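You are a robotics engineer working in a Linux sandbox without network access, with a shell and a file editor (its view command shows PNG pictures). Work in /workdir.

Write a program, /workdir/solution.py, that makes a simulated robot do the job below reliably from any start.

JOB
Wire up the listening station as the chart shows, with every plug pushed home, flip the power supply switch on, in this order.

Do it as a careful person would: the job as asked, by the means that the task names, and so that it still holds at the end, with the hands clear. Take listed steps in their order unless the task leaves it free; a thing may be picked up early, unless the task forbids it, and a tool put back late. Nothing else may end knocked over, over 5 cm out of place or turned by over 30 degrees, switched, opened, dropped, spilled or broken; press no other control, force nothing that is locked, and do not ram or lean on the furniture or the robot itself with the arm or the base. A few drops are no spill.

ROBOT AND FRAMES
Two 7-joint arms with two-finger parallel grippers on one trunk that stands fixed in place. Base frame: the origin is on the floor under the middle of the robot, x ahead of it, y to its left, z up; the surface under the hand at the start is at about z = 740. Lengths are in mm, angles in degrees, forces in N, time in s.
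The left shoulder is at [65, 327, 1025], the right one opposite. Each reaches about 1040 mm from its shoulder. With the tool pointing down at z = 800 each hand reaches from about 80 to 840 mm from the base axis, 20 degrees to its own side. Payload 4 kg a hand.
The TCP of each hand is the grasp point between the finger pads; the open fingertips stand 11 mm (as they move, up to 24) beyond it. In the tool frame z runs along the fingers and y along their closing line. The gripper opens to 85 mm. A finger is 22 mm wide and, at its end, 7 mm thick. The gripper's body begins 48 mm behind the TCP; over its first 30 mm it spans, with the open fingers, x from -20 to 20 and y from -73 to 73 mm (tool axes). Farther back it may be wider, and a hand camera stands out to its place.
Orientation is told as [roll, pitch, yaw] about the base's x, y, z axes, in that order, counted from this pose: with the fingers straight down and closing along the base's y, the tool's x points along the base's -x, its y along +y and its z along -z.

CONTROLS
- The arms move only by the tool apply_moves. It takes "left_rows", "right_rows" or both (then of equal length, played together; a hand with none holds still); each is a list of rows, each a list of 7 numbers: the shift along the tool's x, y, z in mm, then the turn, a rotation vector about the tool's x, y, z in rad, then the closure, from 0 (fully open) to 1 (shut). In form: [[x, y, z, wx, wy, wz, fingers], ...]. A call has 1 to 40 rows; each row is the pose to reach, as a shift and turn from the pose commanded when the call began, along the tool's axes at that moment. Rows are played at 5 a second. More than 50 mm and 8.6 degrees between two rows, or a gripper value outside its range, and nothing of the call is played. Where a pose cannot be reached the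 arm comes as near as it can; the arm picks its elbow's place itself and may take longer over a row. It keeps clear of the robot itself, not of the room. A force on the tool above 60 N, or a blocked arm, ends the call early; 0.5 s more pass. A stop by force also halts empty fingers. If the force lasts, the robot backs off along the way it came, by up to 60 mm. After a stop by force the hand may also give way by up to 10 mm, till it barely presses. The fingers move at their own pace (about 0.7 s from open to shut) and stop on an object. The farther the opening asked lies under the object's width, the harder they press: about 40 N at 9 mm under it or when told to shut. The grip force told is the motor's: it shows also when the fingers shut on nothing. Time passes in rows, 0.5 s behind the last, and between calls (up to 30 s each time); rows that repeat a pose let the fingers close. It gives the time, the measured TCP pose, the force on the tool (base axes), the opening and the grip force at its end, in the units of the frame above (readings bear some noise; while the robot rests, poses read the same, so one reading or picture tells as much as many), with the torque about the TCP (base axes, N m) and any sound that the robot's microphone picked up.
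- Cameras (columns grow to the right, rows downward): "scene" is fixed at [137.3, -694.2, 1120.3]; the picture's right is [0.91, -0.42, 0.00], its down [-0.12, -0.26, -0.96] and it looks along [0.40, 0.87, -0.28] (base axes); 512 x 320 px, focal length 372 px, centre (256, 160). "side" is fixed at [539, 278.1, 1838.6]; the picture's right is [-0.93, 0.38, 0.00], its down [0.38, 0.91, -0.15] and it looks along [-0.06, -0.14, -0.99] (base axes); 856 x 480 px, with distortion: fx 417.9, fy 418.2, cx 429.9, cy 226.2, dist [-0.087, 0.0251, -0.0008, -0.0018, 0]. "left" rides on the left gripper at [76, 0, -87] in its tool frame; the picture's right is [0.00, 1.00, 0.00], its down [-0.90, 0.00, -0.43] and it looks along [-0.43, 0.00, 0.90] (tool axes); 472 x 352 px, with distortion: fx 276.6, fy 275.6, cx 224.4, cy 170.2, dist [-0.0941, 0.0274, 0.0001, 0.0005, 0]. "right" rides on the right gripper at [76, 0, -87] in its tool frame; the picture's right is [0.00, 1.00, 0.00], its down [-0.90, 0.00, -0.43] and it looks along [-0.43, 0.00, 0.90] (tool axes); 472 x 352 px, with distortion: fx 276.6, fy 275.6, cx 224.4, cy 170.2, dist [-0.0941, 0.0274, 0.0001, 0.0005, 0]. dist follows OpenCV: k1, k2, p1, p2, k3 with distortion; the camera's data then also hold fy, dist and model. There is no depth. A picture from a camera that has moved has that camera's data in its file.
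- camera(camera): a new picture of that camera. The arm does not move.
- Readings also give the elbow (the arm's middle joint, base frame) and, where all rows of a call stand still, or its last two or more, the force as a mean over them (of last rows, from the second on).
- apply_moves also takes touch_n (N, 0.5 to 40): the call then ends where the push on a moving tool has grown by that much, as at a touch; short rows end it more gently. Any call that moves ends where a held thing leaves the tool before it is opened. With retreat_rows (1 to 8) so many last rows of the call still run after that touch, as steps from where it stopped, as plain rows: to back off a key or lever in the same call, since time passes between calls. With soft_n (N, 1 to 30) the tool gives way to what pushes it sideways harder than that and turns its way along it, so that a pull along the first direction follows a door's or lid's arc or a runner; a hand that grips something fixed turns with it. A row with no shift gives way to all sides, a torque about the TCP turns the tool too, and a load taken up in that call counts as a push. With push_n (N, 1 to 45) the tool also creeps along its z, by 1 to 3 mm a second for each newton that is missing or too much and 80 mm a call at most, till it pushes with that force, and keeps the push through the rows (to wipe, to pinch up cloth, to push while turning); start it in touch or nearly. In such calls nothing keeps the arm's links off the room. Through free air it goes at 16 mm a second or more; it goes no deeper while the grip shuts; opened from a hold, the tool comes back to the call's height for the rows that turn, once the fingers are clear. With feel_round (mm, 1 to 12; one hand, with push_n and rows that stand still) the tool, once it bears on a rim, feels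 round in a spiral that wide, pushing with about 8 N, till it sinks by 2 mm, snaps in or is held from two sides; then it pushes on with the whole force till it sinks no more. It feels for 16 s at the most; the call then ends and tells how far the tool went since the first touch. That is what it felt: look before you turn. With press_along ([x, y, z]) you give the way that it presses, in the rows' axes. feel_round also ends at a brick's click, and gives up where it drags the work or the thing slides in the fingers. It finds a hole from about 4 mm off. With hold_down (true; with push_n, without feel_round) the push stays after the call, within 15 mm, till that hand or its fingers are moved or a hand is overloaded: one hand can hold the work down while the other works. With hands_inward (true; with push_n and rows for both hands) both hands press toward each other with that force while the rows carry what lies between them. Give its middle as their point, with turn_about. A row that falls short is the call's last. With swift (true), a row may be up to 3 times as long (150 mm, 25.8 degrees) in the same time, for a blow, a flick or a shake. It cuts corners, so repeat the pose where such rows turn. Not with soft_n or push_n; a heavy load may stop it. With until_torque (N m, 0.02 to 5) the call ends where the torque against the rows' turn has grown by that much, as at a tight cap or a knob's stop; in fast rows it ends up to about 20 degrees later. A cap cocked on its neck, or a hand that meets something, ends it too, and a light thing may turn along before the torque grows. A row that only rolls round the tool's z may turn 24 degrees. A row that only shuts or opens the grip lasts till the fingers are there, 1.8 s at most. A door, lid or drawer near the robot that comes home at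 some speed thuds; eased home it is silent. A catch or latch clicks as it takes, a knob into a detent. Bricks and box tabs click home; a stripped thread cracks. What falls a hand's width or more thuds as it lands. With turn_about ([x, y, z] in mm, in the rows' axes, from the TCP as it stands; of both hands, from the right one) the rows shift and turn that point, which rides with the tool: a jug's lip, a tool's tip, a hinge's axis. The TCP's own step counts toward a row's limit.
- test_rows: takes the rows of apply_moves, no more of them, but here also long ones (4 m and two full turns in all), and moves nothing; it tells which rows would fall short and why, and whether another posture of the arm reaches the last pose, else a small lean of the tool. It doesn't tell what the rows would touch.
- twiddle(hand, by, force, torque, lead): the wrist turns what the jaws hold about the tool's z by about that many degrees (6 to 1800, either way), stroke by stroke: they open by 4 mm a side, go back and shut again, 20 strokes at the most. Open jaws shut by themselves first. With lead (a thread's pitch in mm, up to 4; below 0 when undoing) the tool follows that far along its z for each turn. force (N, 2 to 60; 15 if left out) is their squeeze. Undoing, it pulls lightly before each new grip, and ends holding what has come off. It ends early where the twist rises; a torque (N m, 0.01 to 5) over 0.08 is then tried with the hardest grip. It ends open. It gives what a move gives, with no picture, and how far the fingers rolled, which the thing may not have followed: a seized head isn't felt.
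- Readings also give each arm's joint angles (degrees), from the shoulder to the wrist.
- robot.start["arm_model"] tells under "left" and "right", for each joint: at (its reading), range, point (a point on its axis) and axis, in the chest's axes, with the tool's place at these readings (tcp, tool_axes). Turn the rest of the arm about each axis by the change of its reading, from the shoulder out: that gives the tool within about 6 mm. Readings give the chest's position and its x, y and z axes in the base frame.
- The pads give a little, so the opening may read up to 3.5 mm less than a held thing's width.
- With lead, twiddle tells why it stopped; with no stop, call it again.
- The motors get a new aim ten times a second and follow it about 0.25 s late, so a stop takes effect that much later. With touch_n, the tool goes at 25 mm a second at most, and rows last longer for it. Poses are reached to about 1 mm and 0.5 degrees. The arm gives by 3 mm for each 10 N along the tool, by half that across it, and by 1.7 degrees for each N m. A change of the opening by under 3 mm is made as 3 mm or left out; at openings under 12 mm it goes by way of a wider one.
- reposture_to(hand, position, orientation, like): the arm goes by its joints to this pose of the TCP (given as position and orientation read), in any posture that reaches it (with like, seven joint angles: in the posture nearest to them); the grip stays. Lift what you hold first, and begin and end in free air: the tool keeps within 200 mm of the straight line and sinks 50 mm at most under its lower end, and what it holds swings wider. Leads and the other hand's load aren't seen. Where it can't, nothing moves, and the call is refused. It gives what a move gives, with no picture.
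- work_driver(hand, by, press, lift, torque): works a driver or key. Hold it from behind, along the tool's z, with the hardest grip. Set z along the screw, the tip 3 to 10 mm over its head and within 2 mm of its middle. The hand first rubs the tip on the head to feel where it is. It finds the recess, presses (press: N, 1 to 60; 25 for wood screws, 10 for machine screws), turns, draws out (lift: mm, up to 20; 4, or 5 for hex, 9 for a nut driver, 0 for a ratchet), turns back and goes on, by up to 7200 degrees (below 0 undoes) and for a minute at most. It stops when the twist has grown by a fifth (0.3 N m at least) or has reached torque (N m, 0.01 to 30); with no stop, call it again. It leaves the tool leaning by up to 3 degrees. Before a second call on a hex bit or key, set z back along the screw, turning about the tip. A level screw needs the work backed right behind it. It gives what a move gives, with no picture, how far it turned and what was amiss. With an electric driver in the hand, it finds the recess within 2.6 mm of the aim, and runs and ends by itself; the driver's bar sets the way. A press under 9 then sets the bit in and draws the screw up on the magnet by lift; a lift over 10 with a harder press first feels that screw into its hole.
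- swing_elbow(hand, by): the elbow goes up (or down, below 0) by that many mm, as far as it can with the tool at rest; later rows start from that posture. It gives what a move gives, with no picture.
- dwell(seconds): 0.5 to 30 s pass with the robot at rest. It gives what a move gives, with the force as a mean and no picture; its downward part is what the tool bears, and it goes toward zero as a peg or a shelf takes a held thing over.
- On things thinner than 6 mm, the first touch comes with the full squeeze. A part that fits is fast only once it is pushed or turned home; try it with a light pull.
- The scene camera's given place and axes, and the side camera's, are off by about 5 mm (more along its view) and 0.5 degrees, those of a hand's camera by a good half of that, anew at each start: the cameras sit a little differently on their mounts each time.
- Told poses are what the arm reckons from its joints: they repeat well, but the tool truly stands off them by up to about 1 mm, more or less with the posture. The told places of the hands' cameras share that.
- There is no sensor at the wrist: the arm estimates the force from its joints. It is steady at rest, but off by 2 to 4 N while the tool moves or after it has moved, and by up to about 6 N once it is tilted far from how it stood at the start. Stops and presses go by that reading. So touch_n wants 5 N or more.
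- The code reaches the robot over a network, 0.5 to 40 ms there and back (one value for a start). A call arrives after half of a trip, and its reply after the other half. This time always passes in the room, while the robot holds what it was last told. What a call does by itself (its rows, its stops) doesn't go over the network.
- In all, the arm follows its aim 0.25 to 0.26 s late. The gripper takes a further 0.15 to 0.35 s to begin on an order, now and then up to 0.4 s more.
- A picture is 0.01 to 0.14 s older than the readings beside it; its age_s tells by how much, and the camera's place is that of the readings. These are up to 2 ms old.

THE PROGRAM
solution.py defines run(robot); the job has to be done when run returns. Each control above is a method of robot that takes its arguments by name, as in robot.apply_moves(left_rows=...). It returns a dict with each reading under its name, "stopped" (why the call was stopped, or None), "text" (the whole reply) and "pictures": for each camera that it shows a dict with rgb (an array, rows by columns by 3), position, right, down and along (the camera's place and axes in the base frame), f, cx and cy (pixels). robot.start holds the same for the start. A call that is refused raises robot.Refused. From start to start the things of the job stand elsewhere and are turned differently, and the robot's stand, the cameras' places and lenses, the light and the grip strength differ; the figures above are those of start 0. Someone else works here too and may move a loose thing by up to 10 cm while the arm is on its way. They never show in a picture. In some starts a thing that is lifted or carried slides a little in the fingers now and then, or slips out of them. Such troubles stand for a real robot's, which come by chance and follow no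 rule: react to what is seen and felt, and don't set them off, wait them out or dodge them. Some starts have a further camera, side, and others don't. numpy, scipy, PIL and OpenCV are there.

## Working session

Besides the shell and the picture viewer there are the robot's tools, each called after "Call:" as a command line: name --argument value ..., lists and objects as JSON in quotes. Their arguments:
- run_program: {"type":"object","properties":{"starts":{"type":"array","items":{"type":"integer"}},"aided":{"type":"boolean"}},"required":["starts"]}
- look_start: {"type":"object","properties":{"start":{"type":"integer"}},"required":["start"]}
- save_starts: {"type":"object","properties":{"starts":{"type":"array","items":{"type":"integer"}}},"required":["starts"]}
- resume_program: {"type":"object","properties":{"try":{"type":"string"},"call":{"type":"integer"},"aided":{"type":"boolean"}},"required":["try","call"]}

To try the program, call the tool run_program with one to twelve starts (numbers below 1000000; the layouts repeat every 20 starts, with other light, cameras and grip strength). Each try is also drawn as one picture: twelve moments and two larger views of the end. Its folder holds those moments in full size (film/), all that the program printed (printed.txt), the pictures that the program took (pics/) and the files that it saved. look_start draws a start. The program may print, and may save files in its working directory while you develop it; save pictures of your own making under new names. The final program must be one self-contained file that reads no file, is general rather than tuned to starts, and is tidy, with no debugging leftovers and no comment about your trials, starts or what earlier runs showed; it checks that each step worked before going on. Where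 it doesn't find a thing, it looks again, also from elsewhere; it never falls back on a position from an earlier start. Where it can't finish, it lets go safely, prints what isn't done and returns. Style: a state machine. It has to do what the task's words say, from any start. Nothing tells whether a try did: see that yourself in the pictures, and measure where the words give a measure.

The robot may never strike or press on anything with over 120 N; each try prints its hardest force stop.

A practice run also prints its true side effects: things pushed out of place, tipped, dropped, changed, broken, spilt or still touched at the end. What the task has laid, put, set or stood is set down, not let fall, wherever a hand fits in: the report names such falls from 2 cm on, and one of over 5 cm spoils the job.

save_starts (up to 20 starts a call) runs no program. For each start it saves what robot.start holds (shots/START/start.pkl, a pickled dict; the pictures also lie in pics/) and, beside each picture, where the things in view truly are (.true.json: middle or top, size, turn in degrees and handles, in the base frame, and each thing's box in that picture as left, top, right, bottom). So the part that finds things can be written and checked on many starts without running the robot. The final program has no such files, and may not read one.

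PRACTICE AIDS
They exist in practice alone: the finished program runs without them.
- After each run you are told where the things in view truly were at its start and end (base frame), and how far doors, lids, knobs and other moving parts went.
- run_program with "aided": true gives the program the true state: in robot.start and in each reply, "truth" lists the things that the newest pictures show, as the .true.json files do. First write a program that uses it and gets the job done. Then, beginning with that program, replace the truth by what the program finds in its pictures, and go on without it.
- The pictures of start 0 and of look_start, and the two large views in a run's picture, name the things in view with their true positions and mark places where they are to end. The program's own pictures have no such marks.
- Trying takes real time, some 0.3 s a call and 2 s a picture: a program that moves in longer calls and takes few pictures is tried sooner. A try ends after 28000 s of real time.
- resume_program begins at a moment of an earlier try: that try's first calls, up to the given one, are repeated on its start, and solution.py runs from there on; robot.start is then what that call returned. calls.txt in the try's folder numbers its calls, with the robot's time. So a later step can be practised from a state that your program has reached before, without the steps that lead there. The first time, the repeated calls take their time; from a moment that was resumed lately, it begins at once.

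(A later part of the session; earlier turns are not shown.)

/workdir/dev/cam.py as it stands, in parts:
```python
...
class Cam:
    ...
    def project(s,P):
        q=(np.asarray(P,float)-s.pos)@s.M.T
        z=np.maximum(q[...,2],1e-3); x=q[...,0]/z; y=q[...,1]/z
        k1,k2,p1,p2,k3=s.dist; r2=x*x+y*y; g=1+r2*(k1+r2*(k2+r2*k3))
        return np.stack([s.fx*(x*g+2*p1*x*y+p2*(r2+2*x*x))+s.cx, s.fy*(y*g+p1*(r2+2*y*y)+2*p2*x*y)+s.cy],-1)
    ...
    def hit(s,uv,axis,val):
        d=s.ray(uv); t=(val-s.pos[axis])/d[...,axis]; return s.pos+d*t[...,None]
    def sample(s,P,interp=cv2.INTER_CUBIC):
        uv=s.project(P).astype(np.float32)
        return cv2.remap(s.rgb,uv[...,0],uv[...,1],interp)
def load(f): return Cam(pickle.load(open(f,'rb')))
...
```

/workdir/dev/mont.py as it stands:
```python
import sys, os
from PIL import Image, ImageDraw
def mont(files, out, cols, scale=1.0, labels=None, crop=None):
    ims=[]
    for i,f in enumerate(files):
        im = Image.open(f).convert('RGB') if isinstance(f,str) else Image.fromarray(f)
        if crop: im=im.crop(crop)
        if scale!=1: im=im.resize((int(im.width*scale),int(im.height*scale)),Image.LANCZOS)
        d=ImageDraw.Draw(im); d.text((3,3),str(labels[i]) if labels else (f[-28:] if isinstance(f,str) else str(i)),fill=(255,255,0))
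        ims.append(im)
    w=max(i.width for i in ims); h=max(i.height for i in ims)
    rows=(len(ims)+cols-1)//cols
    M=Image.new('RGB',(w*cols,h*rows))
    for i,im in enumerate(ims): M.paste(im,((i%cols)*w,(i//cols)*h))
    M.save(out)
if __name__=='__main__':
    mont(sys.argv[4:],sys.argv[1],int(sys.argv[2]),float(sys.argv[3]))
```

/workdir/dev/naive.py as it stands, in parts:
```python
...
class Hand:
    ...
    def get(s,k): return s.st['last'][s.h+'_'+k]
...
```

Call:
run_program --starts '[0,2,9]' --aided true

```text
start 0: the program ran to its end; ended at 309 s after 237 calls; force stops 0; side effects: none; picture: runs/006_start0/film.png
truly, at the start (base frame, mm): yellow lead middle [426.0, 275.0, 742.0]; yellow plug middle [509.0, 355.0, 746.0], turned -63.0 degrees; yellow plug middle [539.0, 294.0, 746.0], turned -63.0 degrees; red lead middle [342.0, -33.0, 741.0]; red plug middle [446.0, 16.0, 746.0], turned -82.0 degrees; red plug middle [456.0, -51.0, 746.0], turned -82.0 degrees; grey lead middle [437.0, 442.0, 742.0]; grey plug middle [538.0, 496.0, 745.0], turned -79.0 degrees; grey plug middle [551.0, 429.0, 745.0], turned -79.0 degrees; blue lead middle [379.0, -190.0, 743.0]; blue plug middle [496.0, -195.0, 746.0], turned -109.0 degrees; blue plug middle [474.0, -259.0, 746.0], turned -109.0 degrees; white lead middle [415.0, 113.0, 742.0]; white plug middle [525.0, 155.0, 745.0], turned -86.0 degrees; white plug middle [530.0, 87.0, 745.0], turned -86.0 degrees; power supply switch middle [672.0, 435.0, 804.0], turned to -12.0 degrees (shut -12.0, open 12.0)
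truly, at the end (base frame, mm): yellow lead middle [572.0, 315.0, 765.0]; yellow plug middle [615.0, 460.0, 770.0], turned -86.0 degrees; yellow plug middle [615.0, 306.0, 770.0], turned -89.0 degrees; red lead middle [357.0, -37.0, 742.0]; red plug middle [479.0, -5.0, 746.0], turned -86.0 degrees; red plug middle [453.0, -54.0, 746.0], turned -80.0 degrees; grey lead middle [539.0, 120.0, 752.0]; grey plug middle [615.0, 250.0, 770.0], turned -89.0 degrees; grey plug middle [614.0, 123.0, 769.0], turned -87.0 degrees; blue lead middle [379.0, -190.0, 743.0]; blue plug middle [496.0, -194.0, 746.0], turned -109.0 degrees; blue plug middle [474.0, -259.0, 746.0], turned -109.0 degrees; white lead middle [474.0, -120.0, 753.0]; white plug middle [522.0, 14.0, 749.0], turned -72.0 degrees; white plug middle [618.0, -230.0, 770.0], turned -90.0 degrees; power supply switch middle [672.0, 435.0, 804.0], turned to -12.0 degrees (shut -12.0, open 12.0)
truly, parts that move: power supply switch turns from -12 (shut) to 12 (open) degrees: -12 at the start, -12 to -12 on the way, -12 at the end
124.0, 770.0], 0.0, 90)]
grey left plug ([542.0, 475.0, 745.0], 82.0, 90, [21.0, 11.0, 47.0], [740.0, 751.0]) to -185.7 relay False reach 475 480
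   F [2.3, 2.1, 3.9] op 20.9 inhand ([-1.1, 0.2, 25.1], 0, 93) q [ -25.   48.  -28.  100. -126.  -45. -119.]
   pre op 21.2 inhand ([-1.0, 0.4, 25.1], 0, 93) err [-0.3 -0.6 -0. ] F [-0.6, 0.2, -0.2] q [ -20.   52.  -49.  103. -112.  -42.  -66.]
   push True [([-8.1, 0.5, 0.5], -7, ''), ([-7.3, 0.5, 0.9], -15, ''), ([-5.1, 0.7, 0.9], -18, ''), ([-0.7, 0.9, 1.1], -18, 'snap')]
   in [([615.0, 250.0, 769.0], 0.0, 93), ([615.0, 124.0, 770.0], 0.0, 90)]
white right plug ([530.0, 87.0, 745.0], 4.0, 90, [11.0, 11.0, 52.0], [740.0, 751.0]) to -664.5 relay False reach 562 484
   F [0.2, -0.8, 1.6] op 10.8 inhand ([-0.9, 0.9, 22.6], 0, 90) q [  22.   64.  -51.   80. -110.  -60.  -88.]
   pre op 10.8 inhand ([-1.2, 0.1, 22.2], -1, 90) err [1.3 0.4 0.1] F [0.9, -0.2, 2.8] q [ -19.   54.  -53.  103. -108.  -47.  -71.]
   push True [([-9.3, -0.5, -0.2], 0, ''), ([-2.9, -0.7, -0.0], -7, ''), ([-0.4, -0.6, -0.2], -12, ''), ([2.3, -0.6, 0.1], -14, 'snap')]
   in [([518.0, 137.0, 746.0], 75.0, 89), ([618.0, -229.0, 770.0], -1.0, 90)]
white left plug ([518.0, 137.0, 746.0], 75.0, 89, [11.0, 11.0, 52.0], [740.0, 752.0]) to -435.5 relay False reach 519 577
   F [3.0, 1.8, 2.9] op 11.2 inhand ([3.6, 0.1, 22.0], 0, 89) q [  19.   51.  -23.   91. -139.  -54. -138.]
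   pre op 10.8 inhand ([4.1, -0.0, 25.2], 0, 101) err [0.6 1.5 0.4] F [0.9, 3.8, -0.9] q [  16.   56.  -40.   82. -122.  -51.  -76.]
   push False [([-10.1, 0.4, 0.4], 0, ''), ([-3.8, -0.8, -1.2], -5, ''), ([-3.1, -1.1, -1.0], -12, ''), ([-2.2, -1.2, -0.5], -17, ''), ([-1.4, -1.3, -0.7], -23, ''), ([-1.2, -1.4, -0.5], -29, ''), ([-0.9, -1.4, 0.1], -35, '')]
white right plug ([513.0, 1.0, 755.0], -39.0, 106, [11.0, 11.0, 52.0], [741.0, 770.0]) to -435.5 relay False reach 547 577
   F [1.6, 0.0, 0.1] op 0.0 inhand ([0.2, 1.2, 35.0], -7, 91) q [  25.   56.  -36.   84. -126.  -60. -121.]
   BAD GRASP
blue left plug ([496.0, -194.0, 746.0], -19.0, 90, [15.0, 13.0, 51.0], [740.0, 753.0]) to -355 relay False reach 609 535
   F [0.1, 0.3, -1.1] op 0.0 inhand ([-20.0, -61.9, 47.3], -2, 90) q [  30.   58.  -41.   80. -123.  -52.  -72.]
   BAD GRASP
red left plug ([479.0, -5.0, 746.0], 4.0, 90, [12.0, 12.0, 48.0], [740.0, 752.0]) to -26.3 relay False reach 478 480
   F [0.1, 0.8, -0.7] op 0.0 inhand ([0.1, -65.9, 42.7], -2, 90) q [  20.   43.  -30.  108. -123.  -37.  -96.]
   BAD GRASP

start 2: the program crashed; ended at 138 s after 101 calls; force stops 0; side effects: grey plug b is still touched; yellow lead is still touched; picture: runs/006_start2/film.png
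truly, at the start (base frame, mm): yellow lead middle [457.0, 134.0, 742.0]; yellow plug middle [572.0, 131.0, 746.0], turned -108.0 degrees; yellow plug middle [551.0, 66.0, 746.0], turned -108.0 degrees; red lead middle [401.0, -252.0, 742.0]; red plug middle [516.0, -256.0, 746.0], turned -109.0 degrees; red plug middle [494.0, -321.0, 746.0], turned -109.0 degrees; grey lead middle [481.0, 300.0, 742.0]; grey plug middle [591.0, 333.0, 745.0], turned -90.0 degrees; grey plug middle [590.0, 265.0, 745.0], turned -90.0 degrees; blue lead middle [466.0, -476.0, 743.0]; blue plug middle [534.0, -381.0, 746.0], turned -53.0 degrees; blue plug middle [575.0, -436.0, 746.0], turned -53.0 degrees; white lead middle [382.0, -83.0, 742.0]; white plug middle [484.0, -25.0, 745.0], turned -77.0 degrees; white plug middle [499.0, -91.0, 745.0], turned -77.0 degrees; power supply switch middle [672.0, 235.0, 804.0], turned to -12.0 degrees (shut -12.0, open 12.0)
truly, at the end (base frame, mm): yellow lead middle [594.0, 98.0, 773.0]; yellow plug middle [614.0, 258.0, 770.0], turned -81.0 degrees; yellow plug middle [615.0, 105.0, 770.0], turned -86.0 degrees; red lead middle [401.0, -252.0, 742.0]; red plug middle [516.0, -256.0, 746.0], turned -109.0 degrees; red plug middle [494.0, -321.0, 746.0], turned -109.0 degrees; grey lead middle [517.0, 134.0, 750.0]; grey plug middle [588.0, 318.0, 745.0], turned -26.0 degrees; grey plug middle [602.0, 2.0, 763.0], turned -85.0 degrees; blue lead middle [466.0, -476.0, 743.0]; blue plug middle [534.0, -381.0, 746.0], turned -53.0 degrees; blue plug middle [575.0, -436.0, 746.0], turned -53.0 degrees; white lead middle [382.0, -83.0, 742.0]; white plug middle [484.0, -25.0, 745.0], turned -77.0 degrees; white plug middle [499.0,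 -91.0, 745.0], turned -77.0 degrees; power supply switch middle [672.0, 235.0, 804.0], turned to -12.0 degrees (shut -12.0, open 12.0)
truly, parts that move: power supply switch turns from -12 (shut) to 12 (open) degrees: -12 at the start, -12 to -12 on the way, -12 at the end
yellow left plug ([572.0, 131.0, 746.0], -18.0, 90, [12.0, 12.0, 48.0], [740.0, 752.0]) to 26.3 relay False reach 464 478
   F [0.7, 0.3, 0.8] op 12.0 inhand ([-1.3, -0.3, 22.7], 0, 90) q [  -8.   56.  -50.  102. -107.  -42.  -63.]
   pre op 12.0 inhand ([-0.8, 0.3, 23.1], 0, 90) err [ 0.  -1.5 -0.4] F [0.5, -0.6, 1.4] q [ -22.   52.  -50.  103. -111.  -42.  -65.]
   push True [([-8.0, -0.3, 0.5], -5, ''), ([-5.7, -0.2, 0.6], -12, ''), ([-4.3, -0.4, 0.6], -18, ''), ([0.1, 0.0, 0.3], -16, 'snap')]
   in [([616.0, 261.0, 770.0], 0.0, 90), ([551.0, 67.0, 746.0], -24.0, 90)]
yellow left plug ([551.0, 67.0, 746.0], -24.0, 90, [12.0, 12.0, 48.0], [740.0, 752.0]) to -129.5 relay False reach 472 524
   F [0.8, 0.1, 1.1] op 12.0 inhand ([-2.0, 0.3, 23.7], 0, 90) q [  -1.   57.  -51.  100. -107.  -43.  -63.]
   pre op 12.0 inhand ([-2.0, 0.4, 23.8], 0, 90) err [-0.4 -0.7  1. ] F [-0.1, 0.5, 1.4] q [  -1.   55.  -48.   94. -114.  -49.  -76.]
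   push True [([-7.2, 0.3, 1.0], -5, ''), ([-4.3, 0.5, 1.0], -10, ''), ([-0.8, 0.4, 1.1], -10, 'snap')]
   in [([616.0, 261.0, 770.0], 0.0, 90), ([616.0, 106.0, 770.0], 0.0, 90)]
grey left plug ([590.0, 265.0, 745.0], -1.0, 90, [21.0, 11.0, 47.0], [740.0, 751.0]) to -311 relay False reach 450 624
   F [0.5, -0.7, 1.7] op 20.8 inhand ([-1.6, -0.1, 22.0], 0, 90) q [ -22.   54.  -48.  105. -106.  -40.  -68.]
STOP stopped in row 22 (left hand): the arm was blocked; the commanded pose is now the measured one
STOP stopped in row 7 (left hand): the arm was blocked; the commanded pose is now the measured one
   pre op 21.2 inhand ([-0.3, 0.6, 26.8], 2, 69) err [-6.8 74.   8.4] F [-0.6, 12.0, -1.2] q [  20.   64.  -49.   69. -116.  -75.  -78.]
STOP stopped in row 15 (left hand): the arm was blocked; the commanded pose is now the measured one
STOP stopped in row 22 (left hand): the arm was blocked; the commanded pose is now the measured one
Traceback (most recent call last):
  File "solution.py", line 121, in run
    r=A.go((q+[dx,0,0],e0),step=3,hold=2); log.append((np.round(A.p-q,1).tolist(),round(r[A.h+'_mean force'][0]),r.get('heard','')))
                                                                                        ~^^^^^^^^^^^^^^^^^^^
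KeyError: 'left_mean force'

start 9: the program ran to its end; ended at 471 s after 392 calls; force stops 1, the hardest at 60 N; side effects: none; picture: runs/006_start9/film.png
truly, at the start (base frame, mm): yellow lead middle [419.0, -12.0, 742.0]; yellow plug middle [528.0, 27.0, 746.0], turned -87.0 degrees; yellow plug middle [530.0, -41.0, 746.0], turned -88.0 degrees; red lead middle [411.0, -166.0, 742.0]; red plug middle [518.0, -123.0, 746.0], turned -85.0 degrees; red plug middle [523.0, -191.0, 746.0], turned -85.0 degrees; grey lead middle [376.0, 305.0, 742.0]; grey plug middle [491.0, 318.0, 745.0], turned -101.0 degrees; grey plug middle [478.0, 251.0, 745.0], turned -101.0 degrees; blue lead middle [382.0, -371.0, 743.0]; blue plug middle [485.0, -315.0, 746.0], turned -78.0 degrees; blue plug middle [499.0, -381.0, 746.0], turned -78.0 degrees; white lead middle [321.0, 1.0, 744.0]; white plug middle [436.0, 5.0, 746.0], turned -105.0 degrees; white plug middle [423.0, -60.0, 746.0], turned -106.0 degrees; power supply switch middle [622.0, 285.0, 804.0], turned to -12.0 degrees (shut -12.0, open 12.0)
truly, at the end (base frame, mm): yellow lead middle [480.0, 183.0, 756.0]; yellow plug middle [564.0, 311.0, 769.0], turned -89.0 degrees; yellow plug middle [566.0, 156.0, 770.0], turned -89.0 degrees; red lead middle [464.0, 138.0, 755.0]; red plug middle [565.0, 259.0, 770.0], turned -89.0 degrees; red plug middle [564.0, 17.0, 771.0], turned -93.0 degrees; grey lead middle [484.0, 72.0, 759.0]; grey plug middle [506.0, 77.0, 749.0], turned -120.0 degrees; grey plug middle [556.0, -23.0, 746.0], turned -81.0 degrees; blue lead middle [458.0, -139.0, 753.0]; blue plug middle [567.0, -70.0, 770.0], turned -90.0 degrees; blue plug middle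 [567.0, -230.0, 770.0], turned -90.0 degrees; white lead middle [381.0, 66.0, 743.0]; white plug middle [473.0, 119.0, 746.0], turned -66.0 degrees; white plug middle [484.0, 111.0, 746.0], turned -58.0 degrees; power supply switch middle [622.0, 285.0, 804.0], turned to -12.0 degrees (shut -12.0, open 12.0)
truly, parts that move: power supply switch turns from -12 (shut) to 12 (open) degrees: -12 at the start, -12 to -12 on the way, -12 at the end
, -123.0, 746.0], 5.0, 90, [12.0, 12.0, 48.0], [740.0, 752.0]) to -26.3 relay False reach 593 430
   F [0.2, -0.1, 0.7] op 12.1 inhand ([1.1, -0.4, 24.0], 0, 90) q [  27.   68.  -55.   72. -108.  -68.  -97.]
   pre op 12.1 inhand ([0.3, -0.3, 24.4], 0, 93) err [ 1.6 -1.3  0.1] F [-0.4, -0.1, 0.7] q [ -27.   54.  -60.  113. -100.  -48.  -78.]
   push True [([-6.3, 0.4, 0.8], -5, ''), ([-4.2, 0.3, 1.0], -11, ''), ([-3.0, 0.3, 1.4], -17, ''), ([1.5, 0.2, 1.6], -16, 'snap')]
   in [([565.0, 259.0, 769.0], 0.0, 93), ([494.0, -80.0, 750.0], -78.0, 80)]
red left plug ([494.0, -80.0, 750.0], -78.0, 80, [12.0, 12.0, 48.0], [738.0, 762.0]) to -268.7 relay False reach 530 527
   F [-1.1, 1.1, 0.2] op 12.1 inhand ([4.0, 0.3, 25.0], 0, 81) q [   4.   75.  -75.   87. -103.  -61.  -11.]
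   pre op 12.1 inhand ([3.4, -0.5, 24.7], -1, 82) err [ 1.5 -1.7  1.2] F [1.0, 0.7, 0.0] q [   6.   62.  -61.   92. -103.  -62.  -91.]
   push False [([-5.4, -1.5, 1.1], -3, ''), ([-5.0, -1.7, 1.5], -14, ''), ([-4.6, -2.3, 0.8], -17, ''), ([-4.3, -2.7, 0.9], -24, ''), ([-3.2, -3.3, 1.4], -29, ''), ([4.6, -4.7, 3.6], -23, ''), ([4.9, -4.7, 3.7], -30, '')]
red left plug ([463.0, 25.0, 748.0], -41.0, 84, [12.0, 12.0, 48.0], [739.0, 757.0]) to -268.7 relay False reach 421 527
   F [-0.1, 0.9, 0.5] op 12.1 inhand ([0.8, -0.4, 20.7], 0, 82) q [ -4.  68. -72. 110. -91. -59. -65.]
   pre op 12.1 inhand ([0.7, -0.3, 20.9], 0, 82) err [ 1.9 -2.   1.9] F [-0.3, 0.1, 0.6] q [  4.  66. -67.  92. -99. -68. -92.]
   push False [([-5.2, -0.6, 2.6], -3, ''), ([-3.9, -0.6, 2.7], -10, ''), ([-3.3, -0.6, 2.5], -17, ''), ([-2.4, -0.5, 2.7], -24, ''), ([-1.9, -0.7, 2.6], -30, ''), ([-1.5, -0.8, 2.8], -30, ''), ([-1.1, -0.8, 2.9], -31, '')]
red left plug ([470.0, 17.0, 747.0], -41.0, 86, [12.0, 12.0, 48.0], [739.0, 754.0]) to -268.7 relay False reach 431 527
   F [-0.4, 0.1, 0.1] op 13.6 inhand ([0.4, 1.7, 20.0], 0, 88) q [ -4.  71. -75. 108. -90. -63. -64.]
   pre op 13.6 inhand ([0.6, 1.3, 20.0], 0, 88) err [ 2.1 -1.5  2. ] F [-1.0, 0.3, 0.3] q [  4.  68. -70.  92. -97. -71. -92.]
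STOP stopped in row 4 (left hand): the force on the tool passed its limit at 60 N (the readings are from after the stop); the commanded pose is now the measured one
   push True [([-7.2, -2.0, 2.2], -9, ''), ([-3.7, -2.2, 1.0], -14, ''), ([-3.9, -1.8, 0.2], -12, ''), ([-3.7, -1.8, 0.3], -18, ''), ([-3.4, -1.9, 0.4], -27, ''), ([-0.2, -0.9, 0.5], -28, 'snap')]
   in [([565.0, 259.0, 770.0], 1.0, 91), ([564.0, 16.0, 769.0], 1.0, 93)]
```

```bash
cd /workdir; cat > dev/pm.py <<'EOF'
import pickle,sys,glob,os
sys.path.insert(0,'/workdir/dev')
from mont import mont
cols=int(sys.argv[1]); sc=float(sys.argv[2]); fs=sys.argv[3:]
mont([pickle.load(open(f,'rb'))['rgb'][::-1,::-1].copy() for f in fs],'/workdir/dev/m.png',cols,sc,labels=[f.split('/')[-2][-7:]+' '+os.path.basename(f)[:-4] for f in fs])
EOF
python3 dev/pm.py 4 1 $(ls runs/006_start0/*survey.pkl | head -16); head -16 runs/006_start0/printed.txt | cut -c1-250
```

```text
yellow left plug ([509.0, 355.0, 746.0], 27.0, 90, [12.0, 12.0, 48.0], [740.0, 752.0]) to 26.3 relay False reach 374 491
   F [0.1, 0.0, -0.3] op 11.9 inhand ([-1.7, 0.3, 22.3], 0, 90) q [  -8.   39.  -14.  120. -117.  -18.  -89.]
   pre op 11.9 inhand ([-1.9, -0.2, 22.1], 0, 90) err [-0.8 -0.1 -0.6] F [1.7, -0.3, -0.4] q [ -42.   49.  -41.  101. -127.  -33.  -28.]
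   push True [([-8.3, 0.1, -0.3], -6, ''), ([-6.1, 0.1, -0.0], -12, ''), ([-5.0, 0.1, 0.1], -18, ''), ([-4.0, 0.2, 0.4], -24, ''), ([-0.1, 0.3, 0.1], -23, 'snap')]
   in [([616.0, 461.0, 770.0], 0.0, 90), ([542.0, 297.0, 746.0], -27.0, 90)]
yellow left plug ([542.0, 297.0, 746.0], -27.0, 90, [12.0, 12.0, 48.0], [740.0, 752.0]) to -129.5 relay False reach 407 474
   F [1.0, -0.1, -1.3] op 11.9 inhand ([-1.4, -0.3, 22.9], 0, 90) q [ -35.   54.  -53.  113. -106.  -35.  -37.]
   pre op 11.9 inhand ([-1.0, -0.0, 22.3], 0, 90) err [ 0.  -0.4 -0.2] F [1.6, 1.5, -1.8] q [ -27.   51.  -48.  104. -113.  -40.  -59.]
   push True [([-6.7, 1.1, 0.2], -4, ''), ([-4.2, 1.1, -0.0], -10, ''), ([-0.3, 1.2, 0.3], -10, 'snap')]
   in [([616.0, 461.0, 770.0], 0.0, 90), ([615.0, 306.0, 770.0], 0.0, 90)]
grey left plug ([551.0, 429.0, 745.0], 11.0, 90, [21.0, 11.0, 47.0], [740.0, 751.0]) to -311 relay False reach 416 516
   F [0.6, 0.8, -1.1] op 21.2 inhand ([-0.9, -0.3, 22.9], 0, 90) q [ -42.   51.  -47.  112. -105.  -35.  -65.]
   pre op 21.2 inhand ([-1.3, 0.2, 23.1], 0, 90) err [ 0.  -0.2  1. ] F [0.6, -1.1, -1.6] q [  -4.   56.  -51.   95. -111.  -50.  -76.]
   push True [([-7.9, -0.3, 0.6], -8, ''), ([-6.8, -0.1, 0.7], -14, ''), ([-4.6, 0.1, 0.8], -18, ''), ([-0.3, 0.1, 0.8], -19, 'snap')]
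   in [([542.0, 475.0, 745.0], 82.0, 90), ([615.0, 124.0, 770.0], 0.0, 90)]
grey left plug ([542.0, 475.0, 745.0], 82.0, 90, [21.0, 11.0, 47.0], [740.0, 751.0]) to -185.7 relay False reach 475 480
```

View /workdir/dev/m.png

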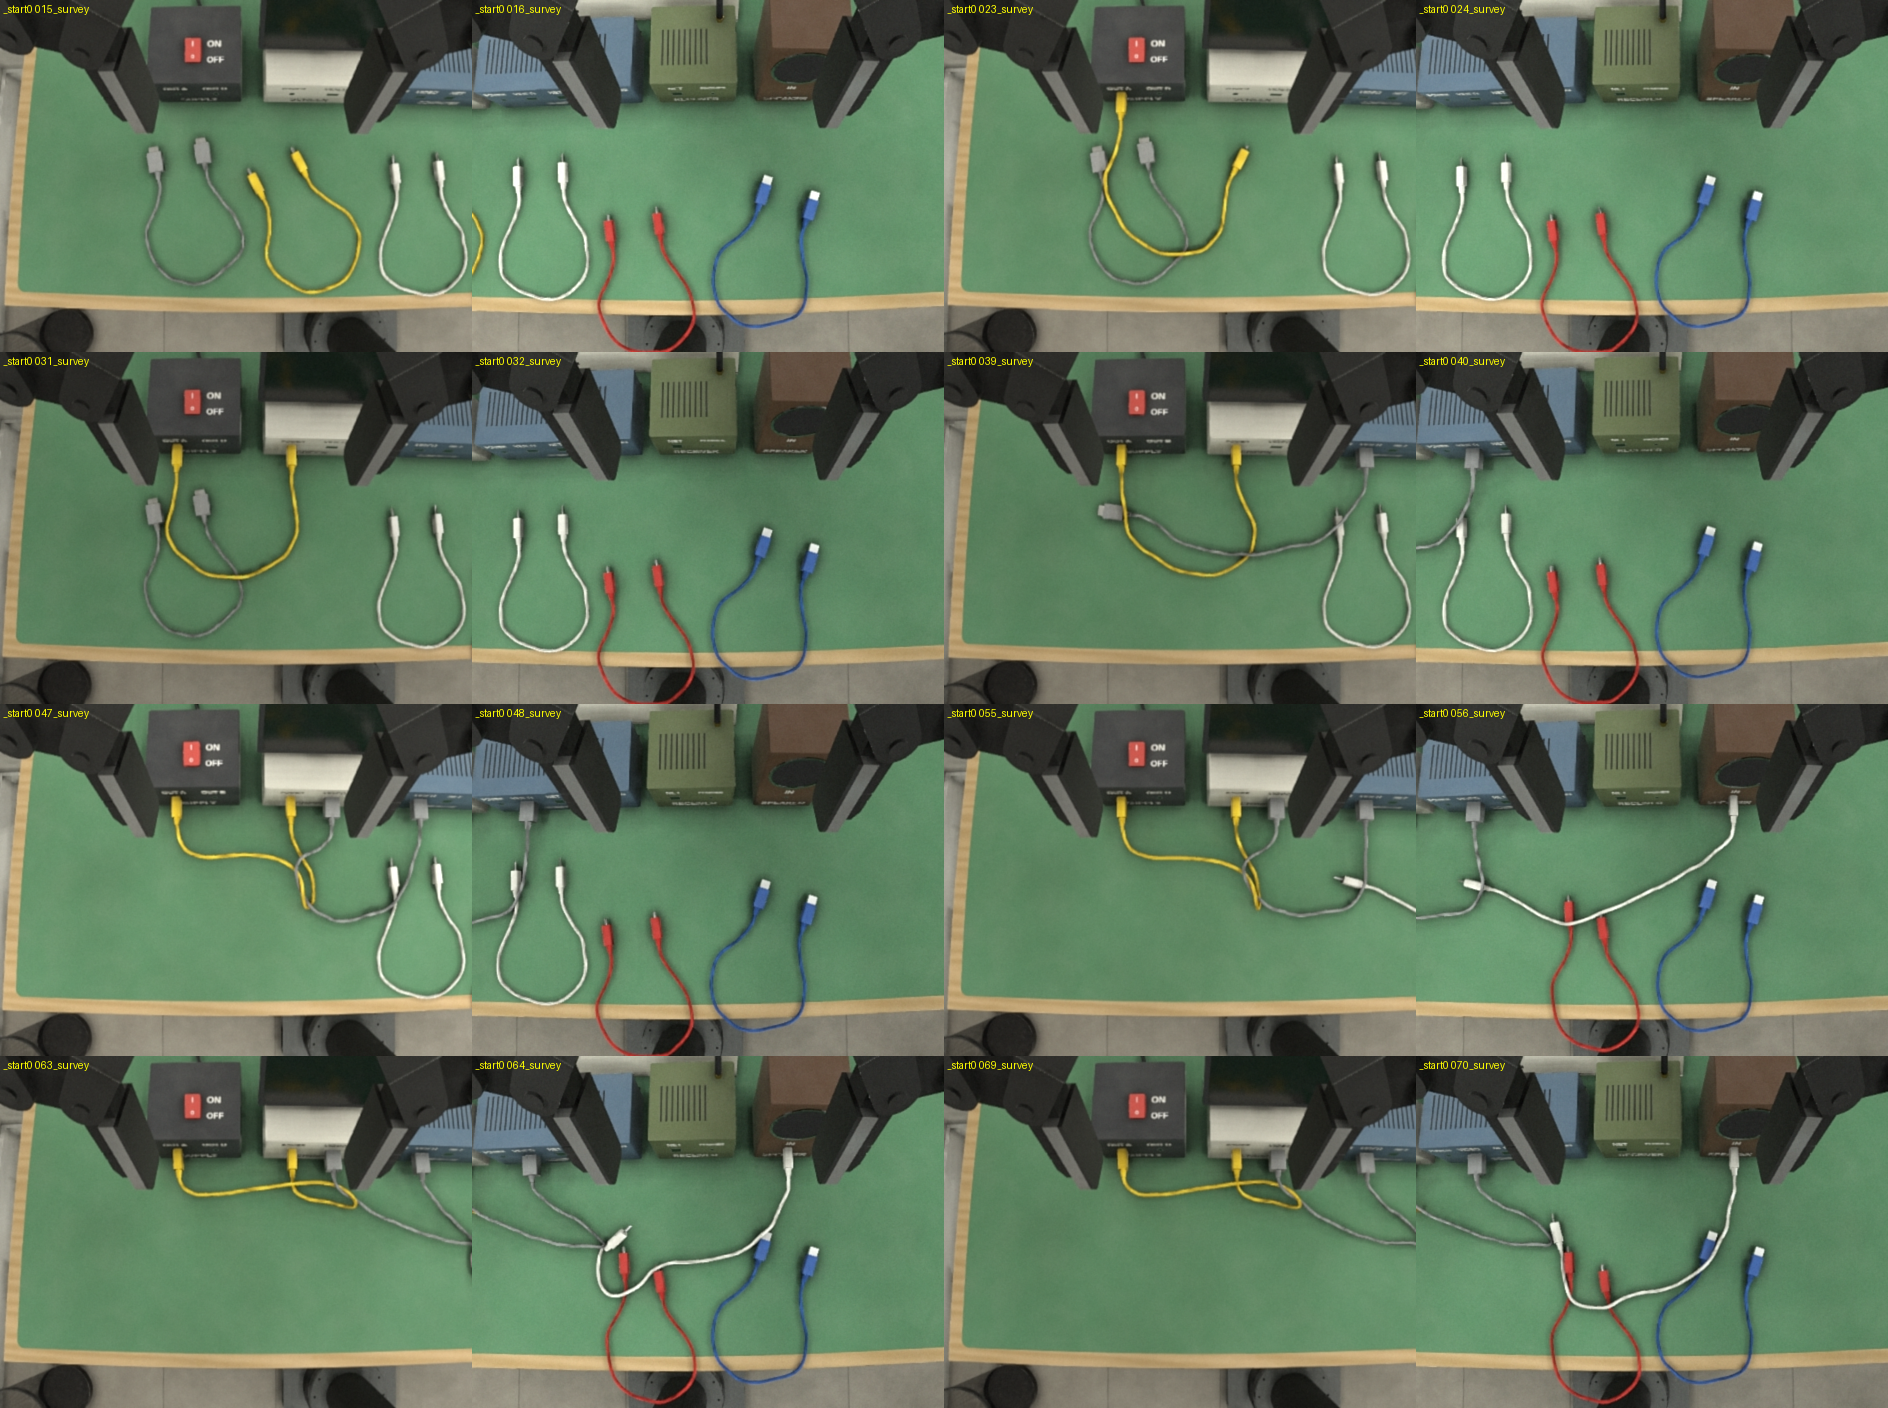

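```bash
cd /workdir; python3 - <<'EOF'
import pickle,sys,glob,numpy as np
sys.path.insert(0,'dev')
from mont import mont
ims=[];lab=[]
for col,run,k in [('yellow',0,0),('grey',0,0),('white',0,0),('blue',9,0),('red',9,0)]:
    for kind in ['top','hover','open','shut','pre','in']:
        f=sorted(glob.glob(f'runs/006_start{run}/*_{kind}_{col}.pkl'))[k]
        d=pickle.load(open(f,'rb')); im=d['rgb'][::-1,::-1]
        r0={'top':200,'hover':150}.get(kind,75)
        ims.append(im[r0:r0+110,247-55:247+55].copy()); lab.append(f[-16:-4])
mont(ims,'dev/m.png',6,2.7,labels=lab)
EOF
```

```text
(no output)
```

View /workdir/dev/m.png

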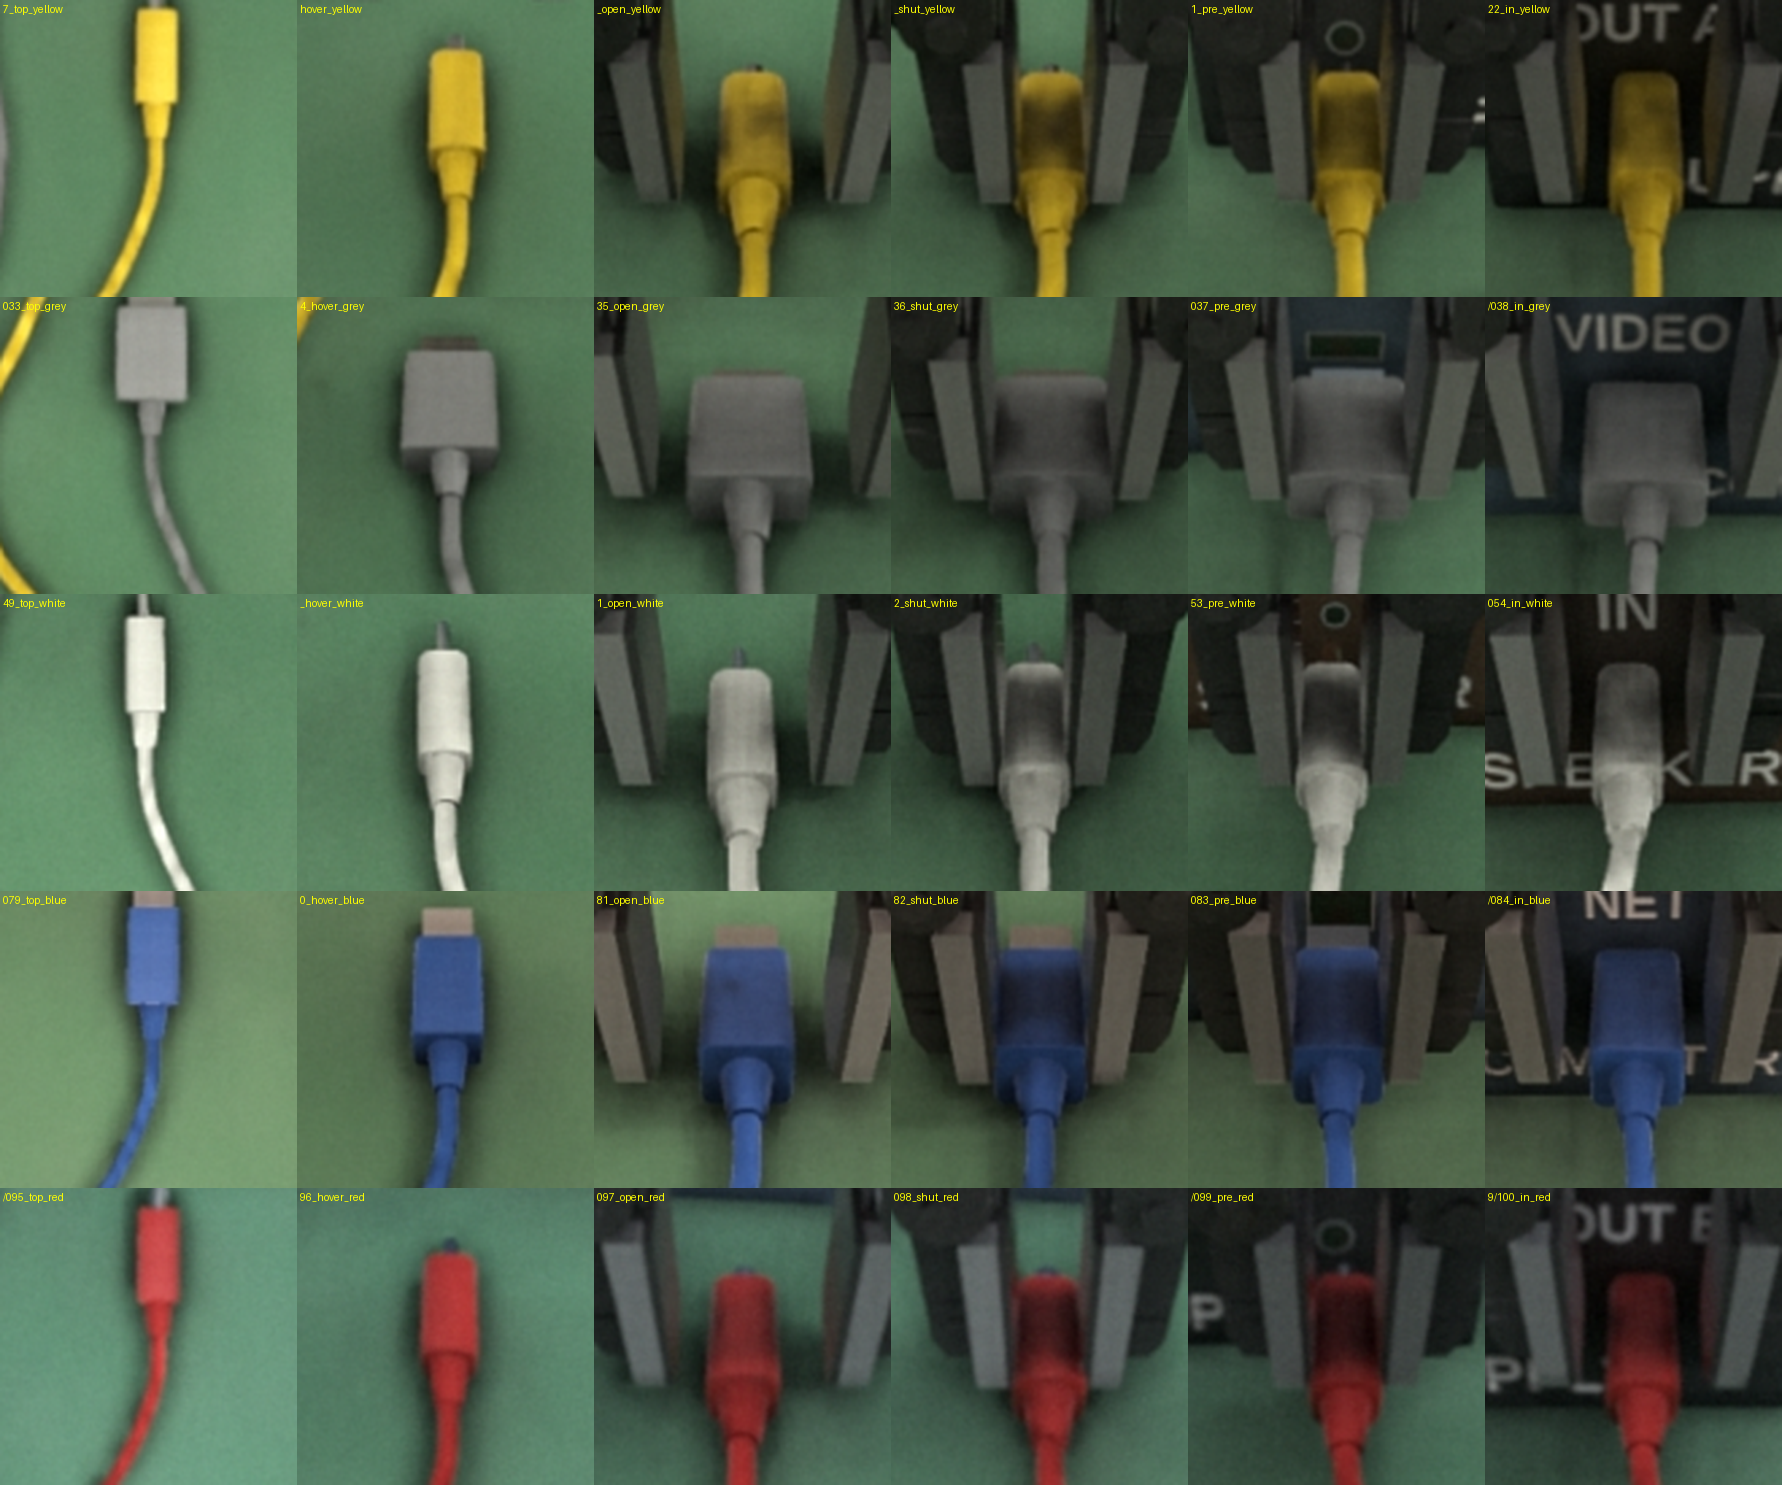

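```bash
cd /workdir; cat > dev/ba.py <<'EOF'
import sys,glob,pickle,copy; sys.path.insert(0,'dev')
from cam import *
from scipy.optimize import least_squares
from scipy.spatial.transform import Rotation as Rot
S=[('A',26.3,'dc','dark'),('B',-26.3,'dc','dark'),('SP',-129.5,'dc','light'),('SV',-185.7,'video','light'),('CP',-268.7,'dc','mid'),('CV',-311,'video','mid'),('CN',-355,'net','mid'),('MIC',-396.5,'jack','mid'),('CS',-435.5,'jack','mid'),('RN',-514,'net','mid'),('PH',-562,'jack','mid'),('SI',-664.5,'jack','dark')]
HOLE=dict(dc=(3.2,3.2,True),jack=(2.2,2.2,True),video=(7.5,2.75,False),net=(6.5,4.6,False))
RES=0.25
def templ(kind,tone):
    a,b,rnd=HOLE[kind]; ny=int((a+3)/RES); nz=int((b+3)/RES)
    y,z=np.meshgrid(np.arange(-ny,ny+1)*RES,np.arange(-nz,nz+1)*RES)
    d=np.hypot(y,z)-a if rnd else np.maximum(abs(y)-a,abs(z)-b)
    bg=dict(dark=.25,mid=.55,light=1.)[tone]
    t=np.where(d<0,.15,np.where(d<.8,.8,bg)).astype(np.float32)
    return cv2.GaussianBlur(t,(0,0),.45/RES)
def find(c,P,kind,tone,rad):
    t=templ(kind,tone); m=int(rad/RES); nz,ny=t.shape[0]//2+m,t.shape[1]//2+m
    y,z=np.meshgrid(np.arange(-ny,ny+1)*RES,np.arange(-nz,nz+1)*RES)
    G=P+np.stack([0*y,y,z],-1); uv=c.project(P)
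    if not(12<uv[0]<460 and 12<uv[1]<340): return None
    g=c.sample(G).astype(np.float32).mean(-1)
    r=cv2.matchTemplate(g,t,cv2.TM_CCOEFF_NORMED); i,j=np.unravel_index(r.argmax(),r.shape)
    if min(i,j)==0 or max(i,j)==2*m: return None
    di=(r[i-1,j]-r[i+1,j])/(2*(r[i-1,j]-2*r[i,j]+r[i+1,j])); dj=(r[i,j-1]-r[i,j+1])/(2*(r[i,j-1]-2*r[i,j]+r[i,j+1]))
    return c.project(P+[0,(j+dj-m)*RES,(i+di-m)*RES]),r[i,j]
def corr(c,x):
    d=copy.copy(c); d.pos=c.pos+x[:3]@c.M; d.M=Rot.from_rotvec(np.radians(x[3:6])).as_matrix()@c.M; return d
if __name__=='__main__':
  for run,X,Y in [(0,630,435),(2,630,235),(9,580,285)]:
    for hand in ['left','right']:
        D=[pickle.load(open(f,'rb')) for f in sorted(glob.glob(f'runs/006_start{run}/*cal.pkl'))]
        C=[Cam(d) for d in D if d['hand']==hand]
        x=np.zeros(9)
        for rad in (9,3):
            obs=[]
            for ci,c in enumerate(C):
                for si,(n,u,k,t) in enumerate(S):
                    P=np.array([X,Y+u,770.])+x[6:]
                    r=find(corr(c,x),P,k,t,rad)
                    if r and r[1]>.72 and np.linalg.norm(P-c.pos)<300: obs.append((ci,si,*r))
            def res(x,raw=False):
                cs=[corr(c,x) for c in C]
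                e=np.array([cs[ci].project(np.array([X,Y+S[si][1],770.])+x[6:])-uv for ci,si,uv,q in obs])
                if raw: return e
                return np.r_[e.ravel()/.5,x[:3]/3,x[3:6]/.3,x[8]/2]
            x=least_squares(res,x,loss='soft_l1').x
        e=res(x,True); print(run,hand,np.round(x,2),'n',len(obs),'rms',np.round(np.sqrt((e**2).mean(0)),2),'med',np.round(np.median(abs(e),0),2))
        cs=[corr(c,x) for c in C]
        out=[]
        for si,s in enumerate(S):
            h=[cs[ci].hit(uv,0,X+x[6])-[X+x[6],Y+x[7],770+x[8]] for ci,sj,uv,q in obs if sj==si]
            if h: out.append('%s %d %.1f/%.1f q%.2f'%(s[0],len(h),*np.median(h,0)[1:],np.median([o[3] for o in obs if o[1]==si])))
        print('   ',' | '.join(out))
        print('    per view',[np.round(np.mean([ee for ee,o in zip(e,obs) if o[0]==ci] or [[0,0]],0),1).tolist() for ci in range(len(C))])
EOF
python3 dev/ba.py; python3 dev/pm.py 4 0.8 $(ls runs/006_start2/*cal.pkl | head -12)
```

```text
0 left [ 0.28 -1.25 -0.75 -0.1  -0.38  0.07  0.53  0.63 -0.82] n 28 rms [1.02 0.24] med [0.25 0.22]
    A 4 26.0/0.2 q0.82 | B 6 -26.4/0.0 q0.90 | SP 7 -129.7/-0.1 q0.99 | SV 7 -185.6/-0.1 q0.99 | CP 4 -268.9/-0.0 q0.92
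    per view [[0.3, -0.3], [0.5, 0.2], [0.4, -0.2], [-2.5, 0.2], [-0.2, 0.1], [-0.0, -0.3], [0.0, 0.2]]
0 right [ 0.41 -4.84  3.98  0.35  0.27 -0.36  0.32 -0.9   0.45] n 33 rms [0.88 0.56] med [0.47 0.29]
    CN 3 -354.6/-0.1 q0.92 | MIC 6 -396.2/-0.0 q0.93 | CS 7 -436.0/0.1 q0.93 | RN 7 -514.0/0.1 q0.93 | PH 7 -562.0/0.0 q0.90 | SI 3 -663.4/0.3 q0.82
    per view [[-0.0, -0.2], [-0.2, -0.3], [0.0, 1.1], [-1.7, -0.2], [0.7, 0.0], [0.3, 0.8], [0.2, -0.4]]
2 left [-2.49  0.86  1.12 -0.03 -0.49 -0.05  0.25  0.55 -0.68] n 28 rms [0.34 0.2 ] med [0.26 0.1 ]
    A 3 26.1/-0.0 q0.77 | B 7 -26.3/-0.0 q0.89 | SP 7 -129.6/-0.0 q0.99 | SV 6 -185.4/-0.0 q0.99 | CP 5 -268.9/0.0 q0.93
    per view [[0.1, -0.3], [-0.1, 0.0], [0.0, 0.1], [0.1, 0.0], [-0.4, 0.0], [0.2, 0.3], [0.1, -0.1]]
2 right [-1.05  0.27 -0.31  0.02  0.3   0.16 -0.16 -0.53 -0.4 ] n 30 rms [0.51 0.26] med [0.35 0.21]
    CN 3 -354.7/-0.0 q0.89 | MIC 6 -396.2/-0.2 q0.91 | CS 7 -436.1/0.1 q0.88 | RN 7 -514.0/0.0 q0.92 | PH 6 -562.1/0.1 q0.86 | SI 1 -664.4/-0.0 q0.84
    per view [[0.0, -0.3], [0.1, -0.3], [0.2, -0.1], [-0.2, 0.2], [0.4, -0.0], [-0.1, 0.3], [-0.2, 0.2]]
9 left [ 0.19 -2.44 -0.59  0.15 -0.4   0.17 -0.03  0.88 -0.84] n 26 rms [0.44 0.31] med [0.2  0.24]
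    A 2 25.8/0.3 q0.78 | B 6 -26.3/-0.1 q0.87 | SP 7 -129.5/-0.0 q0.98 | SV 7 -185.4/0.0 q0.98 | CP 4 -268.9/-0.0 q0.91
    per view [[-0.1, 0.2], [0.4, 0.3], [0.5, -0.0], [-0.6, -0.4], [-0.2, 0.3], [0.2, -0.5], [-0.1, -0.1]]
9 right [ 0.77 -2.98  3.2   0.11  0.2  -0.03  0.54 -1.31 -0.03] n 31 rms [0.58 0.24] med [0.37 0.16]
    CN 3 -354.7/0.1 q0.90 | MIC 6 -396.3/-0.0 q0.92 | CS 7 -436.2/-0.1 q0.94 | RN 7 -514.0/0.1 q0.93 | PH 7 -562.0/0.1 q0.91 | SI 1 -664.2/0.0 q0.85
    per view [[-0.6, -0.1], [0.0, 0.1], [0.2, 0.5], [-0.3, -0.3], [0.1, -0.2], [0.4, 0.1], [0.5, 0.1]]
```

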